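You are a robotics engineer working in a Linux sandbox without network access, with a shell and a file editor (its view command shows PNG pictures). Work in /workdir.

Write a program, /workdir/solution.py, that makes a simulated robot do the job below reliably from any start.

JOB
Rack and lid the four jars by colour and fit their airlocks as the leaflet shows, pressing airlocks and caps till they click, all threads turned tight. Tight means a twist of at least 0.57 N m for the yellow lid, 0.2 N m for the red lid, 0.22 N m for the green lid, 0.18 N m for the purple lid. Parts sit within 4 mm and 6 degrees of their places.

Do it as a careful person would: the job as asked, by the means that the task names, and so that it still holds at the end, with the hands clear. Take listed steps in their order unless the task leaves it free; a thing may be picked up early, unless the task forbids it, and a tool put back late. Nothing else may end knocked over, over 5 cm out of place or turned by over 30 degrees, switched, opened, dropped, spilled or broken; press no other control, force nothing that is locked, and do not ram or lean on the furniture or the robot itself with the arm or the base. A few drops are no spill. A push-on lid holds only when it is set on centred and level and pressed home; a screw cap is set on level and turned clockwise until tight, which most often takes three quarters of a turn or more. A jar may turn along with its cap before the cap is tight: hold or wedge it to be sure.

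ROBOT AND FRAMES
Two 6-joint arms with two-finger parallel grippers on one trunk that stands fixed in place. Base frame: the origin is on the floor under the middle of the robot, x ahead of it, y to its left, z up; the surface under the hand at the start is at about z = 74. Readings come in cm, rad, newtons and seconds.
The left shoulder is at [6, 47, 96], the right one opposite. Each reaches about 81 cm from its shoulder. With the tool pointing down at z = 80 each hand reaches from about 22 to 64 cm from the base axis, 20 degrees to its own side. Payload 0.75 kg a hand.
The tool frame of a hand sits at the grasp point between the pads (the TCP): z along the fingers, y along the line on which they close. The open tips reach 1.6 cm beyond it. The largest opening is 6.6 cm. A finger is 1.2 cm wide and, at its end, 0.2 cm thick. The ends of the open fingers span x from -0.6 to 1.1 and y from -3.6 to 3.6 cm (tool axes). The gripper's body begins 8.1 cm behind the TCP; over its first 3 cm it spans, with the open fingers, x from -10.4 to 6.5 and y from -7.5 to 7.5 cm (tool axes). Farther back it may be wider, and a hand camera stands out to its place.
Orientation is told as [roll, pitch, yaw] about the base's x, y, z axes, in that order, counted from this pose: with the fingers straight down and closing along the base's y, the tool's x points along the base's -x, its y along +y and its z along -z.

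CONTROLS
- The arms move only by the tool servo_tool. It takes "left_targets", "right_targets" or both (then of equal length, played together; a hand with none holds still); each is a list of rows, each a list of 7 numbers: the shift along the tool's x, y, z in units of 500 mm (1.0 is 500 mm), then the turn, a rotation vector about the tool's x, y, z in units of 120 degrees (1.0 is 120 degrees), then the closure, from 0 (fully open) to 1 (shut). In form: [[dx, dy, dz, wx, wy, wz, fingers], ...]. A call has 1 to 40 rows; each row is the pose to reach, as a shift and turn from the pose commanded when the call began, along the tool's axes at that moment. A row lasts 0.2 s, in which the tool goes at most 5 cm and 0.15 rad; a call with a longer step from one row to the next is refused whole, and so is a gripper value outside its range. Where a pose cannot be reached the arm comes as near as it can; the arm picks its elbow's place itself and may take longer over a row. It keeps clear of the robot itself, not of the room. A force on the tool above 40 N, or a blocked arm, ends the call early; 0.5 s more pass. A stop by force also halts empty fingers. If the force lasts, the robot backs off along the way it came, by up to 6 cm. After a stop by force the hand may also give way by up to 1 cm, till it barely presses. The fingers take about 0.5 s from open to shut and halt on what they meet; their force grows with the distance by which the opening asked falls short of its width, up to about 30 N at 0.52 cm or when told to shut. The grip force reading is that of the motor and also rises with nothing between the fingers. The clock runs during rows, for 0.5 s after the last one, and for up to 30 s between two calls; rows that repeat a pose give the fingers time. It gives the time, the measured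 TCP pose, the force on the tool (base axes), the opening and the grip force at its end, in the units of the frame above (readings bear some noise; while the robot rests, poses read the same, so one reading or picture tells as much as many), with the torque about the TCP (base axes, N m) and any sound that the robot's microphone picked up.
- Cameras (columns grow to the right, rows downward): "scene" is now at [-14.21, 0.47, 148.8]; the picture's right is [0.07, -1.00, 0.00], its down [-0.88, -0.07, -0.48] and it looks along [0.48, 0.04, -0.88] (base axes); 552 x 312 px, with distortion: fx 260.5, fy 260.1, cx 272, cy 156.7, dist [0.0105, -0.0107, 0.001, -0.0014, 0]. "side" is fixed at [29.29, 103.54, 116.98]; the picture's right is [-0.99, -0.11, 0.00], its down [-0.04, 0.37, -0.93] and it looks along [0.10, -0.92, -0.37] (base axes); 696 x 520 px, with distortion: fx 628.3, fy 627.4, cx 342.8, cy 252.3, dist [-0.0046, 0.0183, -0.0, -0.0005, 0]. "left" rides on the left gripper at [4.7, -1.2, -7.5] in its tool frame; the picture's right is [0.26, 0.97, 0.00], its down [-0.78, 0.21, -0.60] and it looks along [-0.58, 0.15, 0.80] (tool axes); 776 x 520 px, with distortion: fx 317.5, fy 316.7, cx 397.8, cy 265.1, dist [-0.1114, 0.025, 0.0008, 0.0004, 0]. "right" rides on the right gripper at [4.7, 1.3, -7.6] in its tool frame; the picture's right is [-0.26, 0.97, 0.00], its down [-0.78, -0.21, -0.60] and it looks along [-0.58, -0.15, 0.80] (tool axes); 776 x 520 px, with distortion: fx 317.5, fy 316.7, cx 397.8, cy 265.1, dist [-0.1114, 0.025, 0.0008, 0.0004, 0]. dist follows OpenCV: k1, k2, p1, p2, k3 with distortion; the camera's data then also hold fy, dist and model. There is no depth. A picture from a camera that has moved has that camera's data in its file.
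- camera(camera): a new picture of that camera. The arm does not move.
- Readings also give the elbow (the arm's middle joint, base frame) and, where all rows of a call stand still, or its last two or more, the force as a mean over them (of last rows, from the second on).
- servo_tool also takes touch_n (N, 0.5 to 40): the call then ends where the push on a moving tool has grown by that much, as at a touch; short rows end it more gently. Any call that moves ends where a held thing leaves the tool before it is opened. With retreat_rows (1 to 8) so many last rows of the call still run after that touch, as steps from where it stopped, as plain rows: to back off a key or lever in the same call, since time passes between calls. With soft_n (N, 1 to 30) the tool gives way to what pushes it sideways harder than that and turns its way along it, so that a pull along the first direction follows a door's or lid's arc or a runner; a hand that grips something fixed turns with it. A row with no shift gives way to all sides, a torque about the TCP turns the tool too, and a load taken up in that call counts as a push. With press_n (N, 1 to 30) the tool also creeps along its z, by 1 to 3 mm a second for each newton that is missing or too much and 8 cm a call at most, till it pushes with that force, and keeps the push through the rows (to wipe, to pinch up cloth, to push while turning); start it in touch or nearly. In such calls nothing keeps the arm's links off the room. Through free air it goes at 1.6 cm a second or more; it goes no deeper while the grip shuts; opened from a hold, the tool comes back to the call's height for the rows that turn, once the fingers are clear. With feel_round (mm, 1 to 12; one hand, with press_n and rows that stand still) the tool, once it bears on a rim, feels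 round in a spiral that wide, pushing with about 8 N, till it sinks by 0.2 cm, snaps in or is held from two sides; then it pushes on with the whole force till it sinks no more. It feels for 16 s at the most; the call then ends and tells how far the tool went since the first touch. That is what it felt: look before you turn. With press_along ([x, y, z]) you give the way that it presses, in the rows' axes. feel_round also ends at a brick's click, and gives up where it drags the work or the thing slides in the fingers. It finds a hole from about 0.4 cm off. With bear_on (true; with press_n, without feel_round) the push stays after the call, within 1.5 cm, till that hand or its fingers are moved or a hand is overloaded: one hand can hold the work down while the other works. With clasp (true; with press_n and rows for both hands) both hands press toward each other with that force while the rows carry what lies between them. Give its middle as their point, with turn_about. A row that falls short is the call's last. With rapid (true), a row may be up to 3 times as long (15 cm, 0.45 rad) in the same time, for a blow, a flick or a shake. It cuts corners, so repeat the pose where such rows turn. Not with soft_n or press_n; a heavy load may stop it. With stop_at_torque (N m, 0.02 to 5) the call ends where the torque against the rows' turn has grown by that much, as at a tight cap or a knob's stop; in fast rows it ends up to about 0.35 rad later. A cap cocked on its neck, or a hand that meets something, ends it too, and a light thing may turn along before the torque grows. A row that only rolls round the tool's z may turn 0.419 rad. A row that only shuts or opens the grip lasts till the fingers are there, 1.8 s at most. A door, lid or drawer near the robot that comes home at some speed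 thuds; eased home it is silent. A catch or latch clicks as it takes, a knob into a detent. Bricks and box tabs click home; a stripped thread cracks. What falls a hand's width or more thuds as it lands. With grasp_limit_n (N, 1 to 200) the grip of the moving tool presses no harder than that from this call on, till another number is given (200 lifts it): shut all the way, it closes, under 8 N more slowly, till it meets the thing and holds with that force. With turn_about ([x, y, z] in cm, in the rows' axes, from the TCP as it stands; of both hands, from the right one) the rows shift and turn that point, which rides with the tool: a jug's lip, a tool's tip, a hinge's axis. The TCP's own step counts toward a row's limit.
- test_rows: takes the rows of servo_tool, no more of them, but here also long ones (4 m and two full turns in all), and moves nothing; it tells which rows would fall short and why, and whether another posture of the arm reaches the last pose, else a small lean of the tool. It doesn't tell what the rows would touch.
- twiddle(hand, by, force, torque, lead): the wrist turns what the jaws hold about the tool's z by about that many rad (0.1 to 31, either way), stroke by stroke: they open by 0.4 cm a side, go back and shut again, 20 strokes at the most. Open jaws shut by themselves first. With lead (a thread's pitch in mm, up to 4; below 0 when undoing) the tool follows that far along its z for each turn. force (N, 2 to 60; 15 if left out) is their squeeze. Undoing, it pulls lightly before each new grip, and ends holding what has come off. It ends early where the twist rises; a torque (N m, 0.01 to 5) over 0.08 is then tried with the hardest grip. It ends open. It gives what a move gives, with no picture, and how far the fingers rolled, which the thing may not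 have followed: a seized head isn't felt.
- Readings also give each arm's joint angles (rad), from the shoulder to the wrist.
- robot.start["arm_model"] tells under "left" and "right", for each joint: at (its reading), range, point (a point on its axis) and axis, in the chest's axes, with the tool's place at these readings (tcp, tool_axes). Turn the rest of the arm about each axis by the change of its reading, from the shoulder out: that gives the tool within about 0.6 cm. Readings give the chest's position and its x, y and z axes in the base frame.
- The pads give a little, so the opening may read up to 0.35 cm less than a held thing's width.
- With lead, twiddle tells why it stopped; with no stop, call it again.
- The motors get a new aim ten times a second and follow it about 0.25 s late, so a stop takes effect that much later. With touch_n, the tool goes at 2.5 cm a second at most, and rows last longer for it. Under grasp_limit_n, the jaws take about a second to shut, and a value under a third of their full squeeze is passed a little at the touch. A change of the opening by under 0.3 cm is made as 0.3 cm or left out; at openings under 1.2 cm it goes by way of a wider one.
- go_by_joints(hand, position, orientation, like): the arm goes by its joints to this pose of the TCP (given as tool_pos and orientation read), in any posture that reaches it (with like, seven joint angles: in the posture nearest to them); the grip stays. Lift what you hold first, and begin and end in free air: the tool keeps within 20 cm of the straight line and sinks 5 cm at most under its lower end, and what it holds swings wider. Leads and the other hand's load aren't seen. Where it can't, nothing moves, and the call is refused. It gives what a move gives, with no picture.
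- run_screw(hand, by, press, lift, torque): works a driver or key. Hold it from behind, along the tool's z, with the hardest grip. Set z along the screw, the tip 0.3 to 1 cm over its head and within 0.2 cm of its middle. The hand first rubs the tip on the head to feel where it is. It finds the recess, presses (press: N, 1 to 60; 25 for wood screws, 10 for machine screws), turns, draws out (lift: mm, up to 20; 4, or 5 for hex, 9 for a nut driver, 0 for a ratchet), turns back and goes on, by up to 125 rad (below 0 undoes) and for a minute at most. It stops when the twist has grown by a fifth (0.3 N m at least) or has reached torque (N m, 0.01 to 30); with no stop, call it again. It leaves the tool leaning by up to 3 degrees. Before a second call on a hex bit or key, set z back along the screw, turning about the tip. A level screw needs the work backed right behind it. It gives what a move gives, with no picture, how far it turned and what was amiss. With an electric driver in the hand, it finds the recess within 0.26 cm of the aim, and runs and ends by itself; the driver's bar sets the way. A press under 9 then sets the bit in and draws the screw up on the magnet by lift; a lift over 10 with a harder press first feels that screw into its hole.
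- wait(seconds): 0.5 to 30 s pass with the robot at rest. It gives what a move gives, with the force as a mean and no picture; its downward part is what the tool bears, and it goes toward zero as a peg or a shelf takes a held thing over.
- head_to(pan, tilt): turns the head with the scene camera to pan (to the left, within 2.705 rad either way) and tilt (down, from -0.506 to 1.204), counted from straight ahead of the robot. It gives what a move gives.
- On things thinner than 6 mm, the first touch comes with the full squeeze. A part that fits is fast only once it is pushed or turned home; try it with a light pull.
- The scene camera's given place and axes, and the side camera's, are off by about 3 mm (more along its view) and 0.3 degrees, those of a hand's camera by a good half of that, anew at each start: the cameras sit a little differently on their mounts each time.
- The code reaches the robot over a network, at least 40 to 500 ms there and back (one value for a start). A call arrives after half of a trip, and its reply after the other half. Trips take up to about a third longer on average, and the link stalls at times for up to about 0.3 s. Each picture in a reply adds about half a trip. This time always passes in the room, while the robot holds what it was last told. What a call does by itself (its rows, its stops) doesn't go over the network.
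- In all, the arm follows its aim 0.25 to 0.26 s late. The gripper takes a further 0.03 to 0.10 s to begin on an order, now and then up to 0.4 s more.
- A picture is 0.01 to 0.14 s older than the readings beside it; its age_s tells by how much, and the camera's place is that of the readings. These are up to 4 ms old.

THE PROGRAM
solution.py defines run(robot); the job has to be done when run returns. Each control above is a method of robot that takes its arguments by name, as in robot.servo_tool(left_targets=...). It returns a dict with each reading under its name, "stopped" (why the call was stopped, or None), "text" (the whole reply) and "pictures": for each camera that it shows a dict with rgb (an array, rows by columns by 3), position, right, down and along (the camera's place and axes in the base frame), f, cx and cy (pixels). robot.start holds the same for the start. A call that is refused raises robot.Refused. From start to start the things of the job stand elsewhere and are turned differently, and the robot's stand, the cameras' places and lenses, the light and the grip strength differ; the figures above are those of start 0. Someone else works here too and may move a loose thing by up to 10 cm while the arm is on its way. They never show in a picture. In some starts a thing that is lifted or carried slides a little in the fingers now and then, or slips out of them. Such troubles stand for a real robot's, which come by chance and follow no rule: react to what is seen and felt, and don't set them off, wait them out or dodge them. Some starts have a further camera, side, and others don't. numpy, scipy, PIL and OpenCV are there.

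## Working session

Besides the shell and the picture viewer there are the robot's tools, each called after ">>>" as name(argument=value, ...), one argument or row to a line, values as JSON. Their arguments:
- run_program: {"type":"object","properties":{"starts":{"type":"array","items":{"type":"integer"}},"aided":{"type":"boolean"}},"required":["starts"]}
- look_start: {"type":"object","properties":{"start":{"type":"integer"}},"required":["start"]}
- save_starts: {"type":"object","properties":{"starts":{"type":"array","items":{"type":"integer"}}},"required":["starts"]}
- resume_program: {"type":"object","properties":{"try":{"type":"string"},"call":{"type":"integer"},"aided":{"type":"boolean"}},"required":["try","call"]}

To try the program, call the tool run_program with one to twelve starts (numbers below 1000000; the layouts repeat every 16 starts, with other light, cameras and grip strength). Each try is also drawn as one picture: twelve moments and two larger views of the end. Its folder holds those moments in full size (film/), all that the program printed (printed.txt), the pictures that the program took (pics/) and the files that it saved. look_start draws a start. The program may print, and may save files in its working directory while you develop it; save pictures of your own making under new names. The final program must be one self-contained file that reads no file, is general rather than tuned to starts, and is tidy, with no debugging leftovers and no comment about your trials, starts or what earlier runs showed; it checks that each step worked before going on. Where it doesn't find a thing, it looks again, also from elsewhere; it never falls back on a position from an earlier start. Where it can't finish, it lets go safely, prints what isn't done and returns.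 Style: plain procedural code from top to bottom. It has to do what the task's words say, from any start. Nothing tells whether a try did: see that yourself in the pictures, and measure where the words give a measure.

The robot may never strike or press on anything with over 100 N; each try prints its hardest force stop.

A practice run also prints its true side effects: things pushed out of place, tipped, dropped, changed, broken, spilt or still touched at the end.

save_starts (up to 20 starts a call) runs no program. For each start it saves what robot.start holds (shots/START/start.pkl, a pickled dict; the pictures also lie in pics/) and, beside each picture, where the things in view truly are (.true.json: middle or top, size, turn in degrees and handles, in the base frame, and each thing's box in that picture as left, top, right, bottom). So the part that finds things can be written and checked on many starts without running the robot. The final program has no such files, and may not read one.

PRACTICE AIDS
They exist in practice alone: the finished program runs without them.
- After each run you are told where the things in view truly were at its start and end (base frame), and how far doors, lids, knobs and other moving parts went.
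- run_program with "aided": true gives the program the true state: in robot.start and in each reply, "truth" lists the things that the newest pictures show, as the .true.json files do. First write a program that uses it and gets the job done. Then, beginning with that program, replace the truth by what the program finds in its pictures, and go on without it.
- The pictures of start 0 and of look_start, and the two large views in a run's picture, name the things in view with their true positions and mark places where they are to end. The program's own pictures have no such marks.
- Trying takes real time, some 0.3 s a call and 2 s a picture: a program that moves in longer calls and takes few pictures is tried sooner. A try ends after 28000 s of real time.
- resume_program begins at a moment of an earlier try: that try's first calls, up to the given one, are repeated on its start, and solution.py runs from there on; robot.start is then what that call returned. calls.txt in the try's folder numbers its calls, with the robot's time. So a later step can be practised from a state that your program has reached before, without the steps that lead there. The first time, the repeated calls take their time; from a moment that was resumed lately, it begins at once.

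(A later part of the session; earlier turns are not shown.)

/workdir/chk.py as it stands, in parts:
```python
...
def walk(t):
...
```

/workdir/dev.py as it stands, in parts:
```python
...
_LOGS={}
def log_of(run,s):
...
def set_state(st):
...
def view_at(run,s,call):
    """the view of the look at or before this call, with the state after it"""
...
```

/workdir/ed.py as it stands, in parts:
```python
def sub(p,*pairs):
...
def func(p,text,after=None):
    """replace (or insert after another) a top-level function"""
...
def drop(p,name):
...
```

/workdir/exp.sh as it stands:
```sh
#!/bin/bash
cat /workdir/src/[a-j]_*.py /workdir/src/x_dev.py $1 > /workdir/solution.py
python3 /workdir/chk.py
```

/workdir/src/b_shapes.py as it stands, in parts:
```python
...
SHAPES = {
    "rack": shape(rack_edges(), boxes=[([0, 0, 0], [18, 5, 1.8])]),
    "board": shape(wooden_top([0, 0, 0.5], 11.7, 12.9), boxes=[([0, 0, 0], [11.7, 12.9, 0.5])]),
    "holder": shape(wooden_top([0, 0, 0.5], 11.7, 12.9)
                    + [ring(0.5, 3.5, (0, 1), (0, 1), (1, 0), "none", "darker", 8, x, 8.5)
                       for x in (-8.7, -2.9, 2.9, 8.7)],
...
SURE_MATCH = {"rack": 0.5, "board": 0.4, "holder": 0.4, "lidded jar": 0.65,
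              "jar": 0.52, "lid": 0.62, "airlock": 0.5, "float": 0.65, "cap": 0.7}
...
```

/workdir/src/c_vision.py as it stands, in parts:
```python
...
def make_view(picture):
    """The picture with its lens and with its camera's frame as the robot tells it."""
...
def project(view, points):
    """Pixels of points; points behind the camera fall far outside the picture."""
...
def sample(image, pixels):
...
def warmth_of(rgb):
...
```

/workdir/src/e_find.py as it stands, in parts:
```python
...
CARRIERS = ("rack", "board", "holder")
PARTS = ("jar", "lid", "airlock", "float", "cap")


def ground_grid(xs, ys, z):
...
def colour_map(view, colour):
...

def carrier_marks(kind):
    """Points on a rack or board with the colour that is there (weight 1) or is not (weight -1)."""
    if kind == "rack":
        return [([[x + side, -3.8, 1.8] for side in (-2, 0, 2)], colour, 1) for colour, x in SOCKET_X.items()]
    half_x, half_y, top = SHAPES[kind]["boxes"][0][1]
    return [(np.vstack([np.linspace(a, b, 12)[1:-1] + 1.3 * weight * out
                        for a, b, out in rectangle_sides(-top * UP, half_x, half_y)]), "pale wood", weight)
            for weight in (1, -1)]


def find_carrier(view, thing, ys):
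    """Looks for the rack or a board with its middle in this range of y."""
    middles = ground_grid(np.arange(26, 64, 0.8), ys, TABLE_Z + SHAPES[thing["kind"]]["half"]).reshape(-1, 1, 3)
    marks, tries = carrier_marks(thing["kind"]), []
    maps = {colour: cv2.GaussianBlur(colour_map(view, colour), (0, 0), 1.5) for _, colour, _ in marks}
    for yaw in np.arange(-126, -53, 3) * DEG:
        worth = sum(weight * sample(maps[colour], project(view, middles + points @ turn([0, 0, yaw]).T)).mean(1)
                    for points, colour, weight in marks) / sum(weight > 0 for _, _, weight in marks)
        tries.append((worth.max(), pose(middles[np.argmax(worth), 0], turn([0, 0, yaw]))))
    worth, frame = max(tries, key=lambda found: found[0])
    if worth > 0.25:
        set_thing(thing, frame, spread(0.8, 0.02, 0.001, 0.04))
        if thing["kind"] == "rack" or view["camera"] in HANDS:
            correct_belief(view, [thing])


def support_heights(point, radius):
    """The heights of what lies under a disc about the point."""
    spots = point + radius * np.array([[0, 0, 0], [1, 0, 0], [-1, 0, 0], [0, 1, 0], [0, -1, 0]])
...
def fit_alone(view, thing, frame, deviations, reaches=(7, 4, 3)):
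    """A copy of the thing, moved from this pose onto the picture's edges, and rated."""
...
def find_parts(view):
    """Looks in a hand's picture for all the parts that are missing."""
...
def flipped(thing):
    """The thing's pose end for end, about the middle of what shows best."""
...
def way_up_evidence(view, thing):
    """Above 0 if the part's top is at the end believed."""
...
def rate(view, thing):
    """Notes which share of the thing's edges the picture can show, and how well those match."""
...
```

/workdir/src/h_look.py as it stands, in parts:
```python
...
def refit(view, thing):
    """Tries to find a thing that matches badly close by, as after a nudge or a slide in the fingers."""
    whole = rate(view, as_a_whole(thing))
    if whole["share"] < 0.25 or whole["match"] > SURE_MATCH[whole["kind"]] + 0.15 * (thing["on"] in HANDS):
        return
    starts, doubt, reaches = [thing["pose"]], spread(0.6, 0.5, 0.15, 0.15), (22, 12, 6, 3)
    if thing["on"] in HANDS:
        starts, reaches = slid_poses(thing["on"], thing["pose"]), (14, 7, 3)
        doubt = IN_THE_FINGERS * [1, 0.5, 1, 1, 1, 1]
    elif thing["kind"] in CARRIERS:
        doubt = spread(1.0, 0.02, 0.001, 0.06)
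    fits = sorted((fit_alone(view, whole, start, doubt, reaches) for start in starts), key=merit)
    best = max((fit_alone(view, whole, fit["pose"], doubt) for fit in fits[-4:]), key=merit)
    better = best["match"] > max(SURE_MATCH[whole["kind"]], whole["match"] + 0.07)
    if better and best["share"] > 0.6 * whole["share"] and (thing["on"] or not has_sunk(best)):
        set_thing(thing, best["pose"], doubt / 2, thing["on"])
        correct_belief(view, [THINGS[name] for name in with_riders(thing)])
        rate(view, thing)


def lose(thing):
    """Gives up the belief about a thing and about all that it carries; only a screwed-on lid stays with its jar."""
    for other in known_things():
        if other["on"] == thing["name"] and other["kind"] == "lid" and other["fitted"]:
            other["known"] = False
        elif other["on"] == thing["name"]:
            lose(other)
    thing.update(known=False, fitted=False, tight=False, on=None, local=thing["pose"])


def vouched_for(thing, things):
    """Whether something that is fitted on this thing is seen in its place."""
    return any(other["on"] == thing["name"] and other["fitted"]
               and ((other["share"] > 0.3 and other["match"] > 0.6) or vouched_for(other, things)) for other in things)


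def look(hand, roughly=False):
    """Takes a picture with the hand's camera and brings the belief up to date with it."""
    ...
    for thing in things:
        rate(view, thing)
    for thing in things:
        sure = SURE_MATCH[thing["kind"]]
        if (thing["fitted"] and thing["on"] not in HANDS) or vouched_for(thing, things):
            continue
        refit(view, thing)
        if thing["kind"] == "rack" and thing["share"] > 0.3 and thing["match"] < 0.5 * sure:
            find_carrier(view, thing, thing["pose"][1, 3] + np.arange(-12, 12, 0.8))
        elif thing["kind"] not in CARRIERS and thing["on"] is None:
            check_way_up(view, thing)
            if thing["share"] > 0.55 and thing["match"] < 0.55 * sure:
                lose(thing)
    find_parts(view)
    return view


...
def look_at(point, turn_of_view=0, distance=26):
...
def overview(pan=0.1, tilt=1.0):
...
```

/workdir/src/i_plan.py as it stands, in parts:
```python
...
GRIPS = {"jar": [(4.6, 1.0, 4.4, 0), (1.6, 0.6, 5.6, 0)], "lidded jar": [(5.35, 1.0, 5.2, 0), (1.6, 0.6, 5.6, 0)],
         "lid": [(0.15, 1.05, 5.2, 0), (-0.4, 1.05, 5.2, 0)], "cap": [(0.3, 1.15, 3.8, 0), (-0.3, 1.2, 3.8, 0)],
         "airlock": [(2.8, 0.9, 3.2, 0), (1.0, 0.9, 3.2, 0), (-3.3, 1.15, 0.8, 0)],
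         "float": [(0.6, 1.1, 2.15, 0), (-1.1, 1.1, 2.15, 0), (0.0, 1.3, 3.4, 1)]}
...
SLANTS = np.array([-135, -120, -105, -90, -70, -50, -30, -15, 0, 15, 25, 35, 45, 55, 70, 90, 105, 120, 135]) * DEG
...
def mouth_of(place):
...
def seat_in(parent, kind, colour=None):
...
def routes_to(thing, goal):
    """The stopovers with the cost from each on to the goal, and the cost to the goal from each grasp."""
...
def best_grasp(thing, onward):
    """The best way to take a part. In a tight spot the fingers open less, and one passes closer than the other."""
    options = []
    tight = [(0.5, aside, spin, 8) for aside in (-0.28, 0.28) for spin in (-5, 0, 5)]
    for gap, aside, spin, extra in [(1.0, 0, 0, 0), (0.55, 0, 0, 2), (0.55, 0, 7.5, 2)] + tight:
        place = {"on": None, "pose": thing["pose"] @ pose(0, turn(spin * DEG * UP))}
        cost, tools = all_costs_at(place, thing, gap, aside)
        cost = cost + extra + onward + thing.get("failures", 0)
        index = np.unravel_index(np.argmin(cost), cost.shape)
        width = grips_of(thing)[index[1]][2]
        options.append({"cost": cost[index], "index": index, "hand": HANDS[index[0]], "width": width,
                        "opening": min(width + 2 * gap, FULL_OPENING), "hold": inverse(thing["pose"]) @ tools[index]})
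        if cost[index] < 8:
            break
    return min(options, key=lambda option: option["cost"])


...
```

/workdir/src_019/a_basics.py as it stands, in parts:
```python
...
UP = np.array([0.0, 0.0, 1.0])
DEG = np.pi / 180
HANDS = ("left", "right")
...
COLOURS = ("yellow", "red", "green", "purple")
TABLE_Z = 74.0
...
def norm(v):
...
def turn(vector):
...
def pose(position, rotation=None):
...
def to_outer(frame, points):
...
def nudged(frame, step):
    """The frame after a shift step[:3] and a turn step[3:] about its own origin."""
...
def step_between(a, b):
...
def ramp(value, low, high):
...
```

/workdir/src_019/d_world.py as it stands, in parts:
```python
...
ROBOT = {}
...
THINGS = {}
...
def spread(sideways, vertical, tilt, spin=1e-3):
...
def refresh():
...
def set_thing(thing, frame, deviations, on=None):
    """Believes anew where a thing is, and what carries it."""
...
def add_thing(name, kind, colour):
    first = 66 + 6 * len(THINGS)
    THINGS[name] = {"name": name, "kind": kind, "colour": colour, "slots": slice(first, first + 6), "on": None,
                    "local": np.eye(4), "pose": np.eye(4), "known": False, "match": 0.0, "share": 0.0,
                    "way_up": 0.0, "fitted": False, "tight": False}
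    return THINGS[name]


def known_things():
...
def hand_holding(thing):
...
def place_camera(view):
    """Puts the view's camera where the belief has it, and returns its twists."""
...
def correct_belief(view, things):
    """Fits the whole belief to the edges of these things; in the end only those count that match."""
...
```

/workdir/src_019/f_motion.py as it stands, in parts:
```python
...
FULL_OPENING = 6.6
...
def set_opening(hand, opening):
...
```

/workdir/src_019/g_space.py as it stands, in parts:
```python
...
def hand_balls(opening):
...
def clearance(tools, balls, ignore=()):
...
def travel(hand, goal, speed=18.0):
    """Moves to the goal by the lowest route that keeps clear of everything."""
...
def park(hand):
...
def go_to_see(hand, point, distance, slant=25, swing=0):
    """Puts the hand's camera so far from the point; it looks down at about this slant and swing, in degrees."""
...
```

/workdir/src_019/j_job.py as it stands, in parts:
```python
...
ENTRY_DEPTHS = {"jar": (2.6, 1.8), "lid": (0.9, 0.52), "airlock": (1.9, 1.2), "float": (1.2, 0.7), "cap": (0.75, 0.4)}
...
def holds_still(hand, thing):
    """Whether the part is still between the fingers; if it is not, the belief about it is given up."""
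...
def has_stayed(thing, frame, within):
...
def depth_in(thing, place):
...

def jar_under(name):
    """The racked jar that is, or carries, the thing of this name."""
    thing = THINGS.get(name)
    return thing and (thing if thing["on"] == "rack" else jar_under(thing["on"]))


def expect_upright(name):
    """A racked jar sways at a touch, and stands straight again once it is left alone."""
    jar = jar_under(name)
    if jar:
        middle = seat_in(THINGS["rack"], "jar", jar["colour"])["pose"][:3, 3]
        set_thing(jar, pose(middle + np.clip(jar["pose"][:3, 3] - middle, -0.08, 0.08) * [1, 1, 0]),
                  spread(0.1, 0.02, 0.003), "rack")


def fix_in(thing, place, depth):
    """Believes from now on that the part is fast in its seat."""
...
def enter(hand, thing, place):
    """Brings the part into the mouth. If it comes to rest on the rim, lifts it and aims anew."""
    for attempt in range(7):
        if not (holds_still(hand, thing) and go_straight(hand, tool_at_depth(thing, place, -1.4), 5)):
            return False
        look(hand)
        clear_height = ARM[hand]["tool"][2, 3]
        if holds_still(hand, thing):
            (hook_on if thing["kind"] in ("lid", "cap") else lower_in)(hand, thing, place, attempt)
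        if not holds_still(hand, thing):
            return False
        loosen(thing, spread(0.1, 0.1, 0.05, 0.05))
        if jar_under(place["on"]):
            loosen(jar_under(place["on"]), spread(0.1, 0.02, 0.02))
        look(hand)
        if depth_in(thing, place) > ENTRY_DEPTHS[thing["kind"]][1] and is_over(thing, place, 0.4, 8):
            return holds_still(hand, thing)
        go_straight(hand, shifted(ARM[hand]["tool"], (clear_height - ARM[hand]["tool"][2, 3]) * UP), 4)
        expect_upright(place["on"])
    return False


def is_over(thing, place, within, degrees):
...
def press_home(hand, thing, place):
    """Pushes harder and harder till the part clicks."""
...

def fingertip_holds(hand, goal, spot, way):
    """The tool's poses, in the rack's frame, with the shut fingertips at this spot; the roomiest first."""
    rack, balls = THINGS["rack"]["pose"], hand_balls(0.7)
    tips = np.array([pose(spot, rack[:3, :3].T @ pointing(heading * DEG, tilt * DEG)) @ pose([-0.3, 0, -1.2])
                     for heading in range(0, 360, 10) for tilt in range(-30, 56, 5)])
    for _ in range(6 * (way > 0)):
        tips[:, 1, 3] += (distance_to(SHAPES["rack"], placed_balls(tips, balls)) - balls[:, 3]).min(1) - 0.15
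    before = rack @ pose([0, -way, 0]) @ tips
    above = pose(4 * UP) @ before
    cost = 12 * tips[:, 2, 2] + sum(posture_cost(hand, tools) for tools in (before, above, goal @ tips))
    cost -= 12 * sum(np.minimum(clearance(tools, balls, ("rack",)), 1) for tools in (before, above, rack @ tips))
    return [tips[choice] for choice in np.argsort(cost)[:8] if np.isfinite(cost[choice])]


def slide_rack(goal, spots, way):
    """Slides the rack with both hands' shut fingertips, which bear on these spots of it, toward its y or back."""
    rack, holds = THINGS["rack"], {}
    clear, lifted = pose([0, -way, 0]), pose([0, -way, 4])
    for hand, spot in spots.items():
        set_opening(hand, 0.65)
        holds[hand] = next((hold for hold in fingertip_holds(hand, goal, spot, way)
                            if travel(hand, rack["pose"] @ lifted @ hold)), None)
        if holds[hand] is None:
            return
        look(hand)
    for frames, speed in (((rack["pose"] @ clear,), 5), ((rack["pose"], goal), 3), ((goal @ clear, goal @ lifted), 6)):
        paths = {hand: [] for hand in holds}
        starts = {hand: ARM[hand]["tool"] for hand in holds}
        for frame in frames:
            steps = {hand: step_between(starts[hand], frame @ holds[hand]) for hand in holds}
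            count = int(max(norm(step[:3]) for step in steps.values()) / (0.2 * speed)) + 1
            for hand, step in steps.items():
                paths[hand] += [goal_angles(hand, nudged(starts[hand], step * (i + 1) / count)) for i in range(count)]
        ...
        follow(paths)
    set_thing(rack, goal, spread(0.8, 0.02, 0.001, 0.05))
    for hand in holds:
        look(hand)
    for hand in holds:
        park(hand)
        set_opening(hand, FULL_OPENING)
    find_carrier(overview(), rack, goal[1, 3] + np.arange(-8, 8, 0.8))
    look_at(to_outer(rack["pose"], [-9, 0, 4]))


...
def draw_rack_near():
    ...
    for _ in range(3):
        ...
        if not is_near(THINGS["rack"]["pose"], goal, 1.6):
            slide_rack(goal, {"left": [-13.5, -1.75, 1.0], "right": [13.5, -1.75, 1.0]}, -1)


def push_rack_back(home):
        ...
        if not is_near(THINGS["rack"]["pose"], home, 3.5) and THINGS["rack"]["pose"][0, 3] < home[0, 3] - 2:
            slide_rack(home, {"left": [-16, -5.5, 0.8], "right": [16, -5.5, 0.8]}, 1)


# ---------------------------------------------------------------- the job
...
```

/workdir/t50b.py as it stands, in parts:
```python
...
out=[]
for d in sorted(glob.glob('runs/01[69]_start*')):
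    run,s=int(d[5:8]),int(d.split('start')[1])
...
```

View /workdir/v/a.png

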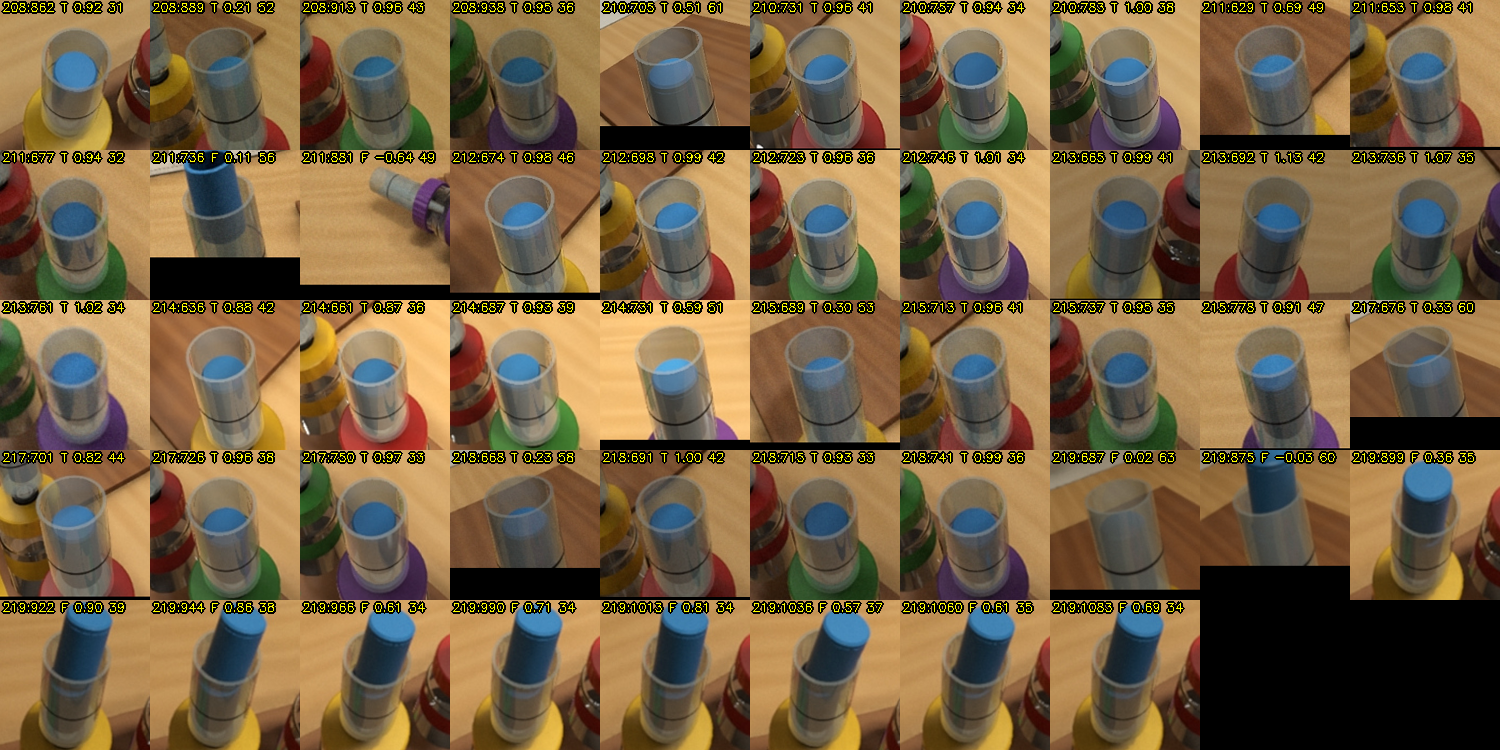

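```bash
cd /workdir && for d in runs/019_start*; do echo -n "${d#runs/019_start}: "; awk '/>slide_rack/{on=1;printf "| "} />fit_one|END|>search/{on=0} on&&/look /{for(i=1;i<=NF;i++) if($i=="rack") printf "%s%s ", $4,$(i+1)} on&&/!!/{printf "!! "}' $d/out.txt | sed 's/m0//g'; echo; done; grep -h -A3 -i "moved by\|someone" runs/019_start21[0-3]/*.txt | head; ls runs/019_start210
```

```text
208: | l.89 r.88 l.84 r.91 l.94 | l.81 r.83 l.77 r.86 l.04 | !! !! !! !! l.00 r.00 !! !! l.02 r.49 l.04 | l.02 r.00 l.03 r.26 !! l.74 
210: | l.97 r.93 l.91 r.94 l.93 | l.76 r.92 l.78 r.90 l.02 
211: | l.85 r.98 l.87 r.93 l.93 | l.78 r.89 l.79 r.81 l.85 
212: | l.84 r.97 l.88 r.93 l.93 | l.73 r.83 l.79 r.82 l.03 
213: | l.95 r.97 l.90 r.90 l.94 | l.67 r.86 l.67 r.77 l.83 
214: | l.92 r.90 l.92 r.95 l.90 | l.70 r.80 l.75 r.87 l.03 
215: | l.86 r.96 l.91 r.95 l.93 | l.77 r.84 l.77 r.82 l.02 
217: | l.86 r.88 l.72 r.89 l.94 | l.76 r.87 l.76 r.77 l.86 
218: | l.82 r.96 l.80 r.96 l.94 | l.74 r.89 l.66 r.81 l.83 
219: | l.84 r.85 l.88 r.95 l.93 | l.81 r.88 l.79 r.90 l.09 
220: | l.86 r.89 l.80 r.83 l.92 | l.76 r.81 l.77 r.84 l.02 
222: | l.89 r.95 l.89 r.94 l.89 | l.62 r.83 l.76 r.85 l.04 
calls.txt
film
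film.png
log.pkl
out.txt
pics
printed.txt
solution.py
```

```bash
cd /workdir && cat > /tmp/e7.py <<'EOF'
from ed import *
func('e','''
def carrier_guesses(view, thing, ys):
    """Poses of the rack or a board, with its middle in this range of y, that suit the colours; the likeliest first."""
    middles = ground_grid(np.arange(26, 64, 0.8), ys, TABLE_Z + SHAPES[thing["kind"]]["half"]).reshape(-1, 1, 3)
    marks, tries = carrier_marks(thing["kind"]), []
    maps = {colour: cv2.GaussianBlur(colour_map(view, colour), (0, 0), 1.5) for _, colour, _ in marks}
    for yaw in np.arange(-126, -53, 3) * DEG:
        worth = sum(weight * sample(maps[colour], project(view, middles + points @ turn([0, 0, yaw]).T)).mean(1)
                    for points, colour, weight in marks) / sum(weight > 0 for _, _, weight in marks)
        tries.append((worth.max(), pose(middles[np.argmax(worth), 0], turn([0, 0, yaw]))))
    return [frame for worth, frame in sorted(tries, key=lambda found: -found[0]) if worth > 0.25]
''',after='carrier_marks')
func('e','''
def find_carrier(view, thing, ys):
    for frame in carrier_guesses(view, thing, ys)[:1]:
        set_thing(thing, frame, ON_THE_TABLE)
        if thing["kind"] == "rack":
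            correct_belief(view, [thing])


def find_rack_again(view):
    """Believes the rack to have moved only if its edges match clearly better somewhere else."""
    rack = rate(view, THINGS["rack"])
    guesses = carrier_guesses(view, rack, rack["pose"][1, 3] + np.arange(-12, 12, 0.8))
    best = max([rack] + [fit_alone(view, rack, frame, ON_THE_TABLE, (12, 6, 3)) for frame in guesses], key=merit)
    if best["share"] > 0.25 and best["match"] > max(SURE_MATCH["rack"], rack["match"] + 0.15):
        set_thing(rack, best["pose"], ON_THE_TABLE)
        correct_belief(view, [rack])
        rate(view, rack)
''')
sub('e','''PARTS = ("jar", "lid", "airlock", "float", "cap")
''','''PARTS = ("jar", "lid", "airlock", "float", "cap")
ON_THE_TABLE = spread(0.8, 0.02, 0.001, 0.045)
''')
sub('h','''            find_carrier(view, thing, thing["pose"][1, 3] + np.arange(-12, 12, 0.8))''','''            find_rack_again(view)''',
'doubt = spread(1.0, 0.02, 0.001, 0.06)','doubt = 1.25 * ON_THE_TABLE')
sub('j','''        holds[hand] = next((hold for hold in fingertip_holds(hand, goal, spot, way)
                            if travel(hand, rack["pose"] @ lifted @ hold)), None)
        if holds[hand] is None:
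            return
        look(hand)
''','''        holds[hand] = next((hold for hold in fingertip_holds(hand, goal, spot, way)
                            if not ROBOT["reading"]["stopped"] and travel(hand, rack["pose"] @ lifted @ hold)), None)
        if holds[hand] is None or not sees_rack(look(hand)) or not has_stayed(rack, planned, 1.5):
            return
''','''    rack, holds = THINGS["rack"], {}
''','''    rack, planned, holds = THINGS["rack"], THINGS["rack"]["pose"], {}
''','''    set_thing(rack, goal, spread(0.8, 0.02, 0.001, 0.05))
    for hand in holds:
        look(hand)
    for hand in holds:
        park(hand)
        set_opening(hand, FULL_OPENING)
    find_carrier(overview(), rack, goal[1, 3] + np.arange(-8, 8, 0.8))
    look_at(to_outer(rack["pose"], [-9, 0, 4]))
''','''    set_thing(rack, goal, ON_THE_TABLE)
    for hand in holds:
        look(hand)
''','''[13.5, -1.75, 1.0]}, -1)
''','''[13.5, -1.75, 1.0]}, -1)
            check_rack()
''','''[16, -5.5, 0.8]}, 1)
''','''[16, -5.5, 0.8]}, 1)
            check_rack()
''')
func('j','''
def sees_rack(view):
    return bool(view) and rate(view, THINGS["rack"])["match"] > 0.8 * SURE_MATCH["rack"]


def check_rack():
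    """Clears the hands away and makes sure of where the rack stands."""
    for hand in HANDS:
        park(hand)
        set_opening(hand, FULL_OPENING)
    for turn_of_view in range(3):
        if sees_rack(look_at(to_outer(THINGS["rack"]["pose"], [-9, 0, 4]), turn_of_view)):
            break
        find_rack_again(overview())
''',after='fingertip_holds')
func('j','''
def shows_blue(view, place):
    return warmth_of(sample(view["rgb"], project(view, mouth_of(place) - np.c_[[1.35, 2, 2.6]] * UP))).min() < -0.2


def float_is_in(hand, thing, place):
    """Whether the float has sunk into its airlock: it shows in the mouth but doesn't stand out of it."""
    set_thing(thing, pose(mouth_of(place) - 3.05 * UP), spread(0.1, 0.05, 0.01), place["on"])
    for slant in (None, 30, 15):
        view = (slant is None or go_to_see(hand, mouth_of(place), 18, slant)) and look(hand)
        for rise in (0.3, 1.2) if view else ():
            stuck = fit_alone(view, thing, pose(mouth_of(place) + rise * UP), spread(0.3, 0.5, 0.15), (14, 7, 3))
            if stuck["match"] > 0.7 and stuck["pose"][2, 3] > mouth_of(place)[2] - 1:
                set_thing(thing, stuck["pose"], spread(0.2, 0.2, 0.05))
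                thing["way_up"] = 0.0
                return False
        if view and shows_blue(view, place):
            return True
    lose(thing)
    return False
'''.split('\n\n\n')[1])
func('j','''
def shows_blue(view, place):
    return warmth_of(sample(view["rgb"], project(view, mouth_of(place) - np.c_[[1.35, 2, 2.6]] * UP))).min() < -0.15
''',after='sits_in')
sub('i','''        cost = cost + extra + onward + thing.get("failures", 0)
''','''        cost = cost + extra + onward + thing.get("failures", 0)
        for number, grip in enumerate(GRIPS["float"] if thing["kind"] == "float" else []):
            cost[:, number] += 60 * ramp(-clearance(tools[:, number], hand_balls(grip[2]), [thing["name"]]), 0, 0.3)
''')
EOF
PYTHONPATH=/workdir python3 /tmp/e7.py; ./exp.sh; cat > t60.py <<'EOF'
exec(open("dev.py").read())
# rack re-find from displaced beliefs
rng=np.random.default_rng(1)
for s in (210,212,214,220):
    L=log_of(19,s);looks=[r[0] for r in L if r[1]=='look']
    sc=[x for x in L if x[1]=='camera' and x[2]['camera']=='scene'][-1]
    for c in (looks[-2],looks[-3],'scene'):
        v=view_at(19,s,looks[-2] if c=='scene' else c)
        if c=='scene':
            p=dict(sc[3]['pictures']['scene']);p['rgb']=cv2.imdecode(p['rgb'],1);v=make_view(p);v.update(camera='scene',told=v['frame']);place_camera(v)
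        rack=THINGS['rack'];true=rack['pose'];m0=rate(v,rack)['match'];t0=time.time()
        find_rack_again(v);a=step_between(true,rack['pose'])[[0,1,5]]
        set_thing(rack,nudged(true,np.r_[rng.uniform(-6,6,2),0,0,0,rng.uniform(-.2,.2)]),ON_THE_TABLE);find_rack_again(v)
        print(s,c,'m%.2f'%m0,a,step_between(true,rack['pose'])[[0,1,5]],'m%.2f'%rack['match'],'%.1fs'%(time.time()-t0))
for s,c,n in ((211,736,'float 4'),(219,899,'float 2'),(219,899,'float 4')):
    v=view_at(19,s,c);t=THINGS[n];print(t['pose'][:3,3],way_up_evidence(v,t))
    for f in (0,1):
        if f: t['local']=flipped(t);refresh()
        a=min((x for x in known_things() if x['kind']=='airlock'),key=lambda x:norm(x['pose'][:3,3]-t['pose'][:3,3]))
        g=best_grasp(t,routes_to(t,seat_in(a,'float'))[1]);print(g['cost'],g['index'],SLANTS[g['index'][2]]/DEG,to_outer(t['pose']@g['hold'],[[.85,0,1.7],[-.25,0,1.7]])[:,2]-a['pose'][2,3]-4.5)
EOF
OMP_NUM_THREADS=1 python3 t60.py
```

```text
unused: [] 2373 lines; long: []
210 927 m0.90 [0. 0. 0.] [ 0.14  5.41 -0.14] m0.00 0.2s
210 926 m0.77 [0. 0. 0.] [-0.01 -0.01 -0.  ] m0.77 0.6s
210 scene m0.82 [0. 0. 0.] [ 3.93 -1.09  0.02] m0.25 0.7s
212 882 m0.84 [0. 0. 0.] [-5.67  3.04  0.02] m0.02 0.5s
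212 881 m0.78 [0. 0. 0.] [-2.04  3.46 -0.08] m0.01 0.4s
212 scene m0.81 [0. 0. 0.] [10.83  0.4   0.  ] m0.52 0.8s
214 857 m0.88 [0. 0. 0.] [-3.56 -2.85  0.1 ] m0.03 0.5s
214 856 m0.77 [0. 0. 0.] [-2.64 -0.18  0.19] m0.05 0.5s
214 scene m0.81 [0. 0. 0.] [5.54 2.7  0.02] m0.19 0.8s
220 921 m0.85 [0. 0. 0.] [-2.68 -4.07  0.19] m0.01 0.4s
220 920 m0.77 [0. 0. 0.] [-0.02  0.01 -0.  ] m0.80 0.4s
220 scene m0.81 [0. 0. 0.] [ 0.32 -0.06 -0.  ] m0.81 0.8s
[ 33.43 -12.41  90.21] -0.0
60.745970654220336 (np.int64(1), np.int64(0), np.int64(10)) 25.0 [-3.23 -2.76]
inf (np.int64(0), np.int64(0), np.int64(0)) -135.0 [84.56 85.33]
[ 41.42 -16.26  76.8 ] 0.0
0.20987283571489207 (np.int64(1), np.int64(0), np.int64(10)) 25.0 [-16.56 -16.09]
20.948481130389528 (np.int64(1), np.int64(1), np.int64(18)) 135.0 [-15.31 -16.09]
[32.6  21.75 90.16] -0.055078261222274834
60.73777843469609 (np.int64(0), np.int64(0), np.int64(10)) 25.0 [-3.23 -2.76]
inf (np.int64(0), np.int64(0), np.int64(0)) -135.0 [84.31 85.09]
```

```bash
cd /workdir && cat > t61.py <<'EOF'
exec(open("dev.py").read())
import os
for d in sorted(glob.glob('runs/01[4569]_start*')):
    run,s=int(d[5:8]),int(d.split('start')[1])
    L=log_of(run,s);prev=None;out=[]
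    for r in L:
        if r[1] in('servo_tool','camera') and r[3].get('truth'):
            T=r[3]['truth'];tips=[np.array(r[3][h+'_tool_pos']) for h in HANDS if h+'_tool_pos' in r[3]]
            if tips: last=tips
            if prev:
                for x in T:
                    same=[y for y in prev if y['name']==x['name']];now=[y for y in T if y['name']==x['name']]
                    if len(same)==len(now) and x['centre'][2]<82:
                        dd=min(norm(np.array(y['centre'])-x['centre']) for y in same)
                        gone=[y for y in same if min(norm(np.array(y['centre'])-z['centre']) for z in now)>1.5]
                        if 1.5<dd<11 and gone and abs(gone[0]['centre'][2]-x['centre'][2])<1.2 and min(norm(p-x['centre']) for p in last)>(22 if 'rack' in x['name'] else 8): out.append('%d %s %.1f'%(r[0],x['name'],dd))
            prev=T
    print(run,s,out[:5]);_LOGS.clear()
EOF
OMP_NUM_THREADS=1 python3 t61.py 2>&1 | grep -v "\[\]"
```

```text
14 1 ['1072 yellow banded jar 7.9', '1072 red banded jar 7.9', '1072 green banded jar 7.8', '1073 red banded jar 8.8', '1073 green banded jar 8.7']
14 11 ['82 green banded jar 6.0']
14 12 ['141 green banded jar 9.0', '1001 red banded jar 5.0', '1001 green banded jar 4.6', '1001 purple banded jar 4.4', '1002 red banded jar 5.6']
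14 2 ['1007 red banded jar 9.1', '1007 green banded jar 8.5', '1008 red banded jar 9.6', '1008 green banded jar 9.0']
14 4 ['59 yellow banded jar 5.1', '917 yellow banded jar 7.0', '917 red banded jar 7.2', '917 green banded jar 7.5', '918 red banded jar 7.9']
14 5 ['1096 red banded jar 7.3', '1096 green banded jar 7.3', '1097 red banded jar 8.3', '1097 green banded jar 8.2']
14 7 ['80 green banded jar 8.9', '1025 red banded jar 7.5', '1025 green banded jar 7.5', '1026 red banded jar 7.6', '1026 green banded jar 7.5']
14 9 ['924 yellow banded jar 7.2', '924 red banded jar 6.5', '924 green banded jar 5.8']
15 1 ['888 red banded jar 8.3', '888 green banded jar 8.2', '889 red banded jar 8.8', '889 green banded jar 9.0']
15 10 ['58 purple banded jar 3.0', '849 yellow banded jar 4.4', '849 red banded jar 6.3', '849 green banded jar 8.4']
15 11 ['895 yellow banded jar 6.8', '895 red banded jar 6.9', '895 green banded jar 7.0']
15 13 ['887 white dust cap 7.1', '889 white dust cap 1.9', '1034 yellow banded jar 7.5', '1034 red banded jar 7.5', '1034 green banded jar 7.5']
15 14 ['908 red banded jar 8.9', '908 green banded jar 8.7', '908 purple banded jar 8.6', '909 red banded jar 8.6', '909 green banded jar 8.6']
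15 15 ['930 yellow banded jar 7.1', '930 red banded jar 6.3', '930 green banded jar 5.3', '931 yellow banded jar 7.7', '931 red banded jar 6.8']
15 2 ['635 clear airlock 5.8', '1057 yellow banded jar 9.2', '1057 red banded jar 8.7', '1057 green banded jar 8.2', '1058 red banded jar 9.4']
15 3 ['835 yellow banded jar 7.0', '835 red banded jar 7.3', '835 green banded jar 7.5', '836 yellow banded jar 7.1', '836 red banded jar 7.4']
15 6 ['858 red banded jar 6.7', '858 green banded jar 6.9', '859 red banded jar 7.0', '859 green banded jar 7.0', '859 purple banded jar 7.1']
15 8 ['947 red banded jar 8.1', '947 green banded jar 8.0', '947 purple banded jar 8.0', '948 red banded jar 9.1', '948 green banded jar 9.1']
16 112 ['73 green banded jar 6.6', '862 red banded jar 8.4', '862 green banded jar 9.1', '862 purple banded jar 9.6']
16 113 ['105 yellow banded jar 6.9', '970 yellow banded jar 8.6', '970 red banded jar 8.5', '970 green banded jar 8.5', '971 red banded jar 7.9']
16 114 ['888 yellow banded jar 9.1', '888 red banded jar 8.6', '888 green banded jar 8.0', '888 purple banded jar 7.4', '889 red banded jar 9.5']
16 116 ['798 yellow banded jar 7.6', '798 red banded jar 8.0', '798 green banded jar 8.4', '798 purple banded jar 8.9', '799 red banded jar 7.9']
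16 117 ['878 red banded jar 7.3', '878 green banded jar 7.3', '879 red banded jar 9.1', '879 green banded jar 8.9']
16 118 ['118 red banded jar 6.4']
16 119 ['885 yellow banded jar 8.4', '885 red banded jar 8.3', '885 green banded jar 8.3', '886 yellow banded jar 8.9', '886 red banded jar 8.8']
16 120 ['54 purple banded jar 6.4', '930 red banded jar 8.5', '930 green banded jar 8.2', '930 purple banded jar 7.9', '931 red banded jar 9.3']
16 121 ['810 red banded jar 7.8', '810 green banded jar 6.9']
16 124 ['97 yellow banded jar 5.5']
16 125 ['882 yellow banded jar 7.5', '882 red banded jar 7.4', '882 green banded jar 7.5', '883 yellow banded jar 8.2', '883 red banded jar 8.4']
16 127 ['936 yellow banded jar 8.7', '936 red banded jar 7.5', '936 green banded jar 6.4', '937 red banded jar 7.6', '937 green banded jar 6.6']
19 208 ['1096 yellow banded jar 8.3', '1096 red banded jar 8.9', '1096 green banded jar 9.4', '1096 purple banded jar 10.0']
19 210 ['678 blue float 5.4', '923 red banded jar 9.6', '923 green banded jar 9.1', '923 purple banded jar 8.5', '924 red banded jar 9.6']
19 211 ['1240 yellow banded jar 6.2', '1240 red banded jar 6.3', '1240 green banded jar 6.5', '1241 yellow banded jar 6.8', '1241 red banded jar 7.1']
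19 212 ['59 purple banded jar 5.7', '878 yellow banded jar 7.2', '878 red banded jar 7.5', '878 green banded jar 7.9', '878 purple banded jar 8.2']
19 213 ['53 purple banded jar 9.2', '899 yellow banded jar 8.1', '899 red banded jar 8.1', '899 green banded jar 8.2', '899 purple banded jar 8.3']
19 214 ['853 yellow banded jar 6.3', '853 red banded jar 6.7', '853 green banded jar 6.8', '854 yellow banded jar 7.0', '854 red banded jar 7.1']
19 215 ['933 red banded jar 7.6', '933 green banded jar 7.5', '933 purple banded jar 7.2', '934 red banded jar 8.2', '934 green banded jar 8.1']
19 217 ['863 red banded jar 7.1', '863 green banded jar 6.2']
19 218 ['861 red banded jar 6.4', '861 green banded jar 8.1']
19 219 ['1093 yellow banded jar 7.6', '1093 red banded jar 7.7', '1093 green banded jar 7.9']
19 220 ['917 red banded jar 5.4', '917 green banded jar 5.1', '917 purple banded jar 4.8', '918 red banded jar 6.1', '918 green banded jar 5.8']
19 222 ['1000 red banded jar 8.2', '1000 green banded jar 8.1', '1000 purple banded jar 8.0', '1001 red banded jar 8.9', '1001 green banded jar 8.8']
```

```bash
cd /workdir && PYTHONPATH=/workdir python3 -c "
from ed import *
sub('e','max(SURE_MATCH[\"rack\"], rack[\"match\"] + 0.15)','max(SURE_MATCH[\"rack\"], rack[\"match\"]) + 0.15')" && cat > t62.py <<'EOF'
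exec(open("dev.py").read())
for d in sorted(glob.glob('runs/01[69]_start*')):
    run,s=int(d[5:8]),int(d.split('start')[1])
    L=log_of(run,s);out=[];n=0
    for r in L:
        if r[1]=='look':
            T=r[3]['THINGS'];eye=r[2]['frame'][:3,3]
            near=[t for t in T.values() if t['known'] and norm(t['pose'][:3,3]-eye)<36+SHAPES[t['kind']]['radius']]
            def root(t): return t['name'] if t['on']=='rack' else root(T[t['on']]) if t['on'] in T else None
            for c in COLOURS:
                st=[t for t in near if root(t)==c+' jar' and t['fitted'] and t['share']>.5]
                if st:
                    n+=1;m=max(t['match'] for t in st);o=max([0]+[t['match'] for t in near if t['share']>.3 and root(t)!=c+' jar' and t['on'] not in HANDS])
                    if m<.2: out.append('%d%s%d:%.2f/%.1f'%(r[0],c[0],len(st),m,o))
    print(run,s,n,len(out),' '.join(out[:9]).replace('0.','.'));_LOGS.clear()
EOF
OMP_NUM_THREADS=1 python3 t62.py
```

```text
16 112 195 1 748y1:.02/.6
16 113 212 0 
16 114 191 0 
16 116 169 0 
16 117 250 0 
16 118 195 0 
16 119 172 1 834g1:.00/.9
16 120 236 1 943r3:.19/.2
16 121 215 0 
16 124 485 2 1148p1:.02/.9 1175p1:.00/.9
16 125 203 2 896y3:.12/.2 896r3:.13/.2
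16 127 238 1 950y3:.19/.3
19 208 282 6 1109y3:.15/.8 1117y1:.00/.0 1125y1:.00/1.0 1136y3:.16/1.0 1139y1:.00/.0 1148y1:.01/.0
19 210 210 2 903p1:.00/.8 936r3:.13/.3
19 211 362 64 745p1:.11/.9 756p3:.05/1.0 758p1:.17/1.0 768p1:.19/.9 773p1:.18/1.0 776p1:.13/.9 778p1:.13/1.0 786p1:.12/.9 870p1:.05/.8
19 212 193 0 
19 213 257 0 
19 214 187 2 807g1:.00/1.0 867r3:.17/.8
19 215 205 1 913p1:.02/.8
19 217 206 0 
19 218 197 1 841p1:.00/.8
19 219 449 2 1106y3:.11/.9 1106r3:.15/.9
19 220 180 1 931r2:.13/.2
19 222 258 0 
```

```bash
cd /workdir && cat > /tmp/e8.py <<'EOF'
from ed import *
drop('j','jar_under')
func('h','''
def jar_under(name):
    """The racked jar that is, or carries, the thing of this name."""
    thing = THINGS.get(name)
    return thing and (thing if thing["on"] == "rack" else jar_under(thing["on"]))


def check_racked_jars(things):
    """Gives up a racked jar if neither it nor what it carries shows in several good pictures running."""
    if any(thing["share"] > 0.3 and thing["match"] > 0.7 and not hand_holding(thing) for thing in things):
        for jar in [thing for thing in known_things() if thing["on"] == "rack"]:
            matches = [thing["match"] for thing in things if thing["share"] > 0.5 and jar_under(thing["name"]) is jar]
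            jar["missed"] = (jar["missed"] + bool(matches)) * (max(matches, default=0) < 0.2)
            if jar["missed"] >= 4:
                lose(jar)
''',after='vouched_for')
sub('h','''    find_parts(view)
''','''    check_racked_jars(things)
    find_parts(view)
''','thing.update(known=False, fitted=False, tight=False, on=None,','thing.update(known=False, fitted=False, tight=False, missed=0, on=None,')
sub('d','"way_up": 0.0, "fitted"','"way_up": 0.0, "missed": 0, "fitted"')
sub('j','''        if depth_in(thing, place) > ENTRY_DEPTHS[thing["kind"]][1] and is_over(thing, place, 0.4, 8):
            return holds_still(hand, thing)
''','''        if depth_in(thing, place) > ENTRY_DEPTHS[thing["kind"]][1] and is_over(thing, place, 0.4, 8):
            return holds_still(hand, thing) and THINGS[place["on"]]["known"]
''')
EOF
PYTHONPATH=/workdir python3 /tmp/e8.py; ./exp.sh; grep -c "press_home.*True" runs/01[569]_start*/out.txt | awk -F: '{s+=$2} END{print s}'; grep "press_home.*False" runs/01[569]_start*/out.txt | cut -c1-170 | head -12; cat > t63.py <<'EOF'
exec(open("dev.py").read())
for s,c in ((211,736),(219,899),(222,790)):
    cp=[r for r in log_of(19,s) if r[1]=='checkpoint' and r[0]>=c][0]
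    v=view_at(19,s,cp[0]);set_state(cp[3]);t=max((x for x in known_things() if x['kind']=='float'),key=lambda x:x['pose'][2,3]);print(cp[0],t['pose'][:3,3],way_up_evidence(v,t))
    for f in (0,1):
        if f: t['local']=flipped(t);refresh()
        a=min((x for x in known_things() if x['kind']=='airlock'),key=lambda x:norm(x['pose'][:3,3]-t['pose'][:3,3]))
        g=best_grasp(t,routes_to(t,seat_in(a,'float'))[1]);print('  %.1f'%g['cost'],g['index'][1],SLANTS[g['index'][2]]/DEG,to_outer(t['pose']@g['hold'],[[.85,0,1.7],[-.25,0,1.7]])[:,2]-a['pose'][2,3]-4.5)
EOF
OMP_NUM_THREADS=1 python3 t63.py
```

```text
unused: [] 2384 lines; long: []
264
runs/016_start124/out.txt:1659 2497    <press_home right cap 4(33.37,-11.83,93.15) t0 m0.84 s0.86 @airlock 4(33.20,-11.94,92.97) t0 = False
736 [ 33.35 -12.31  93.37] -0.37580275151871767
  4.0 0 0.0 [0.1  0.12]
  20.8 1 -135.0 [0.4  1.18]
899 [32.6  21.86 93.52] 0.5999780672688122
  0.0 0 25.0 [0.14 0.61]
  21.2 1 -135.0 [0.6  1.38]
794 [ 32.77 -16.24  93.39] -0.5998837578338475
  0.9 0 14.999999999999998 [0.03 0.34]
  21.0 1 135.0 [1.21 0.45]
```

```bash
cd /workdir && ./exp.sh && cp -r src src_020
```

```text
unused: [] 2384 lines; long: []
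```

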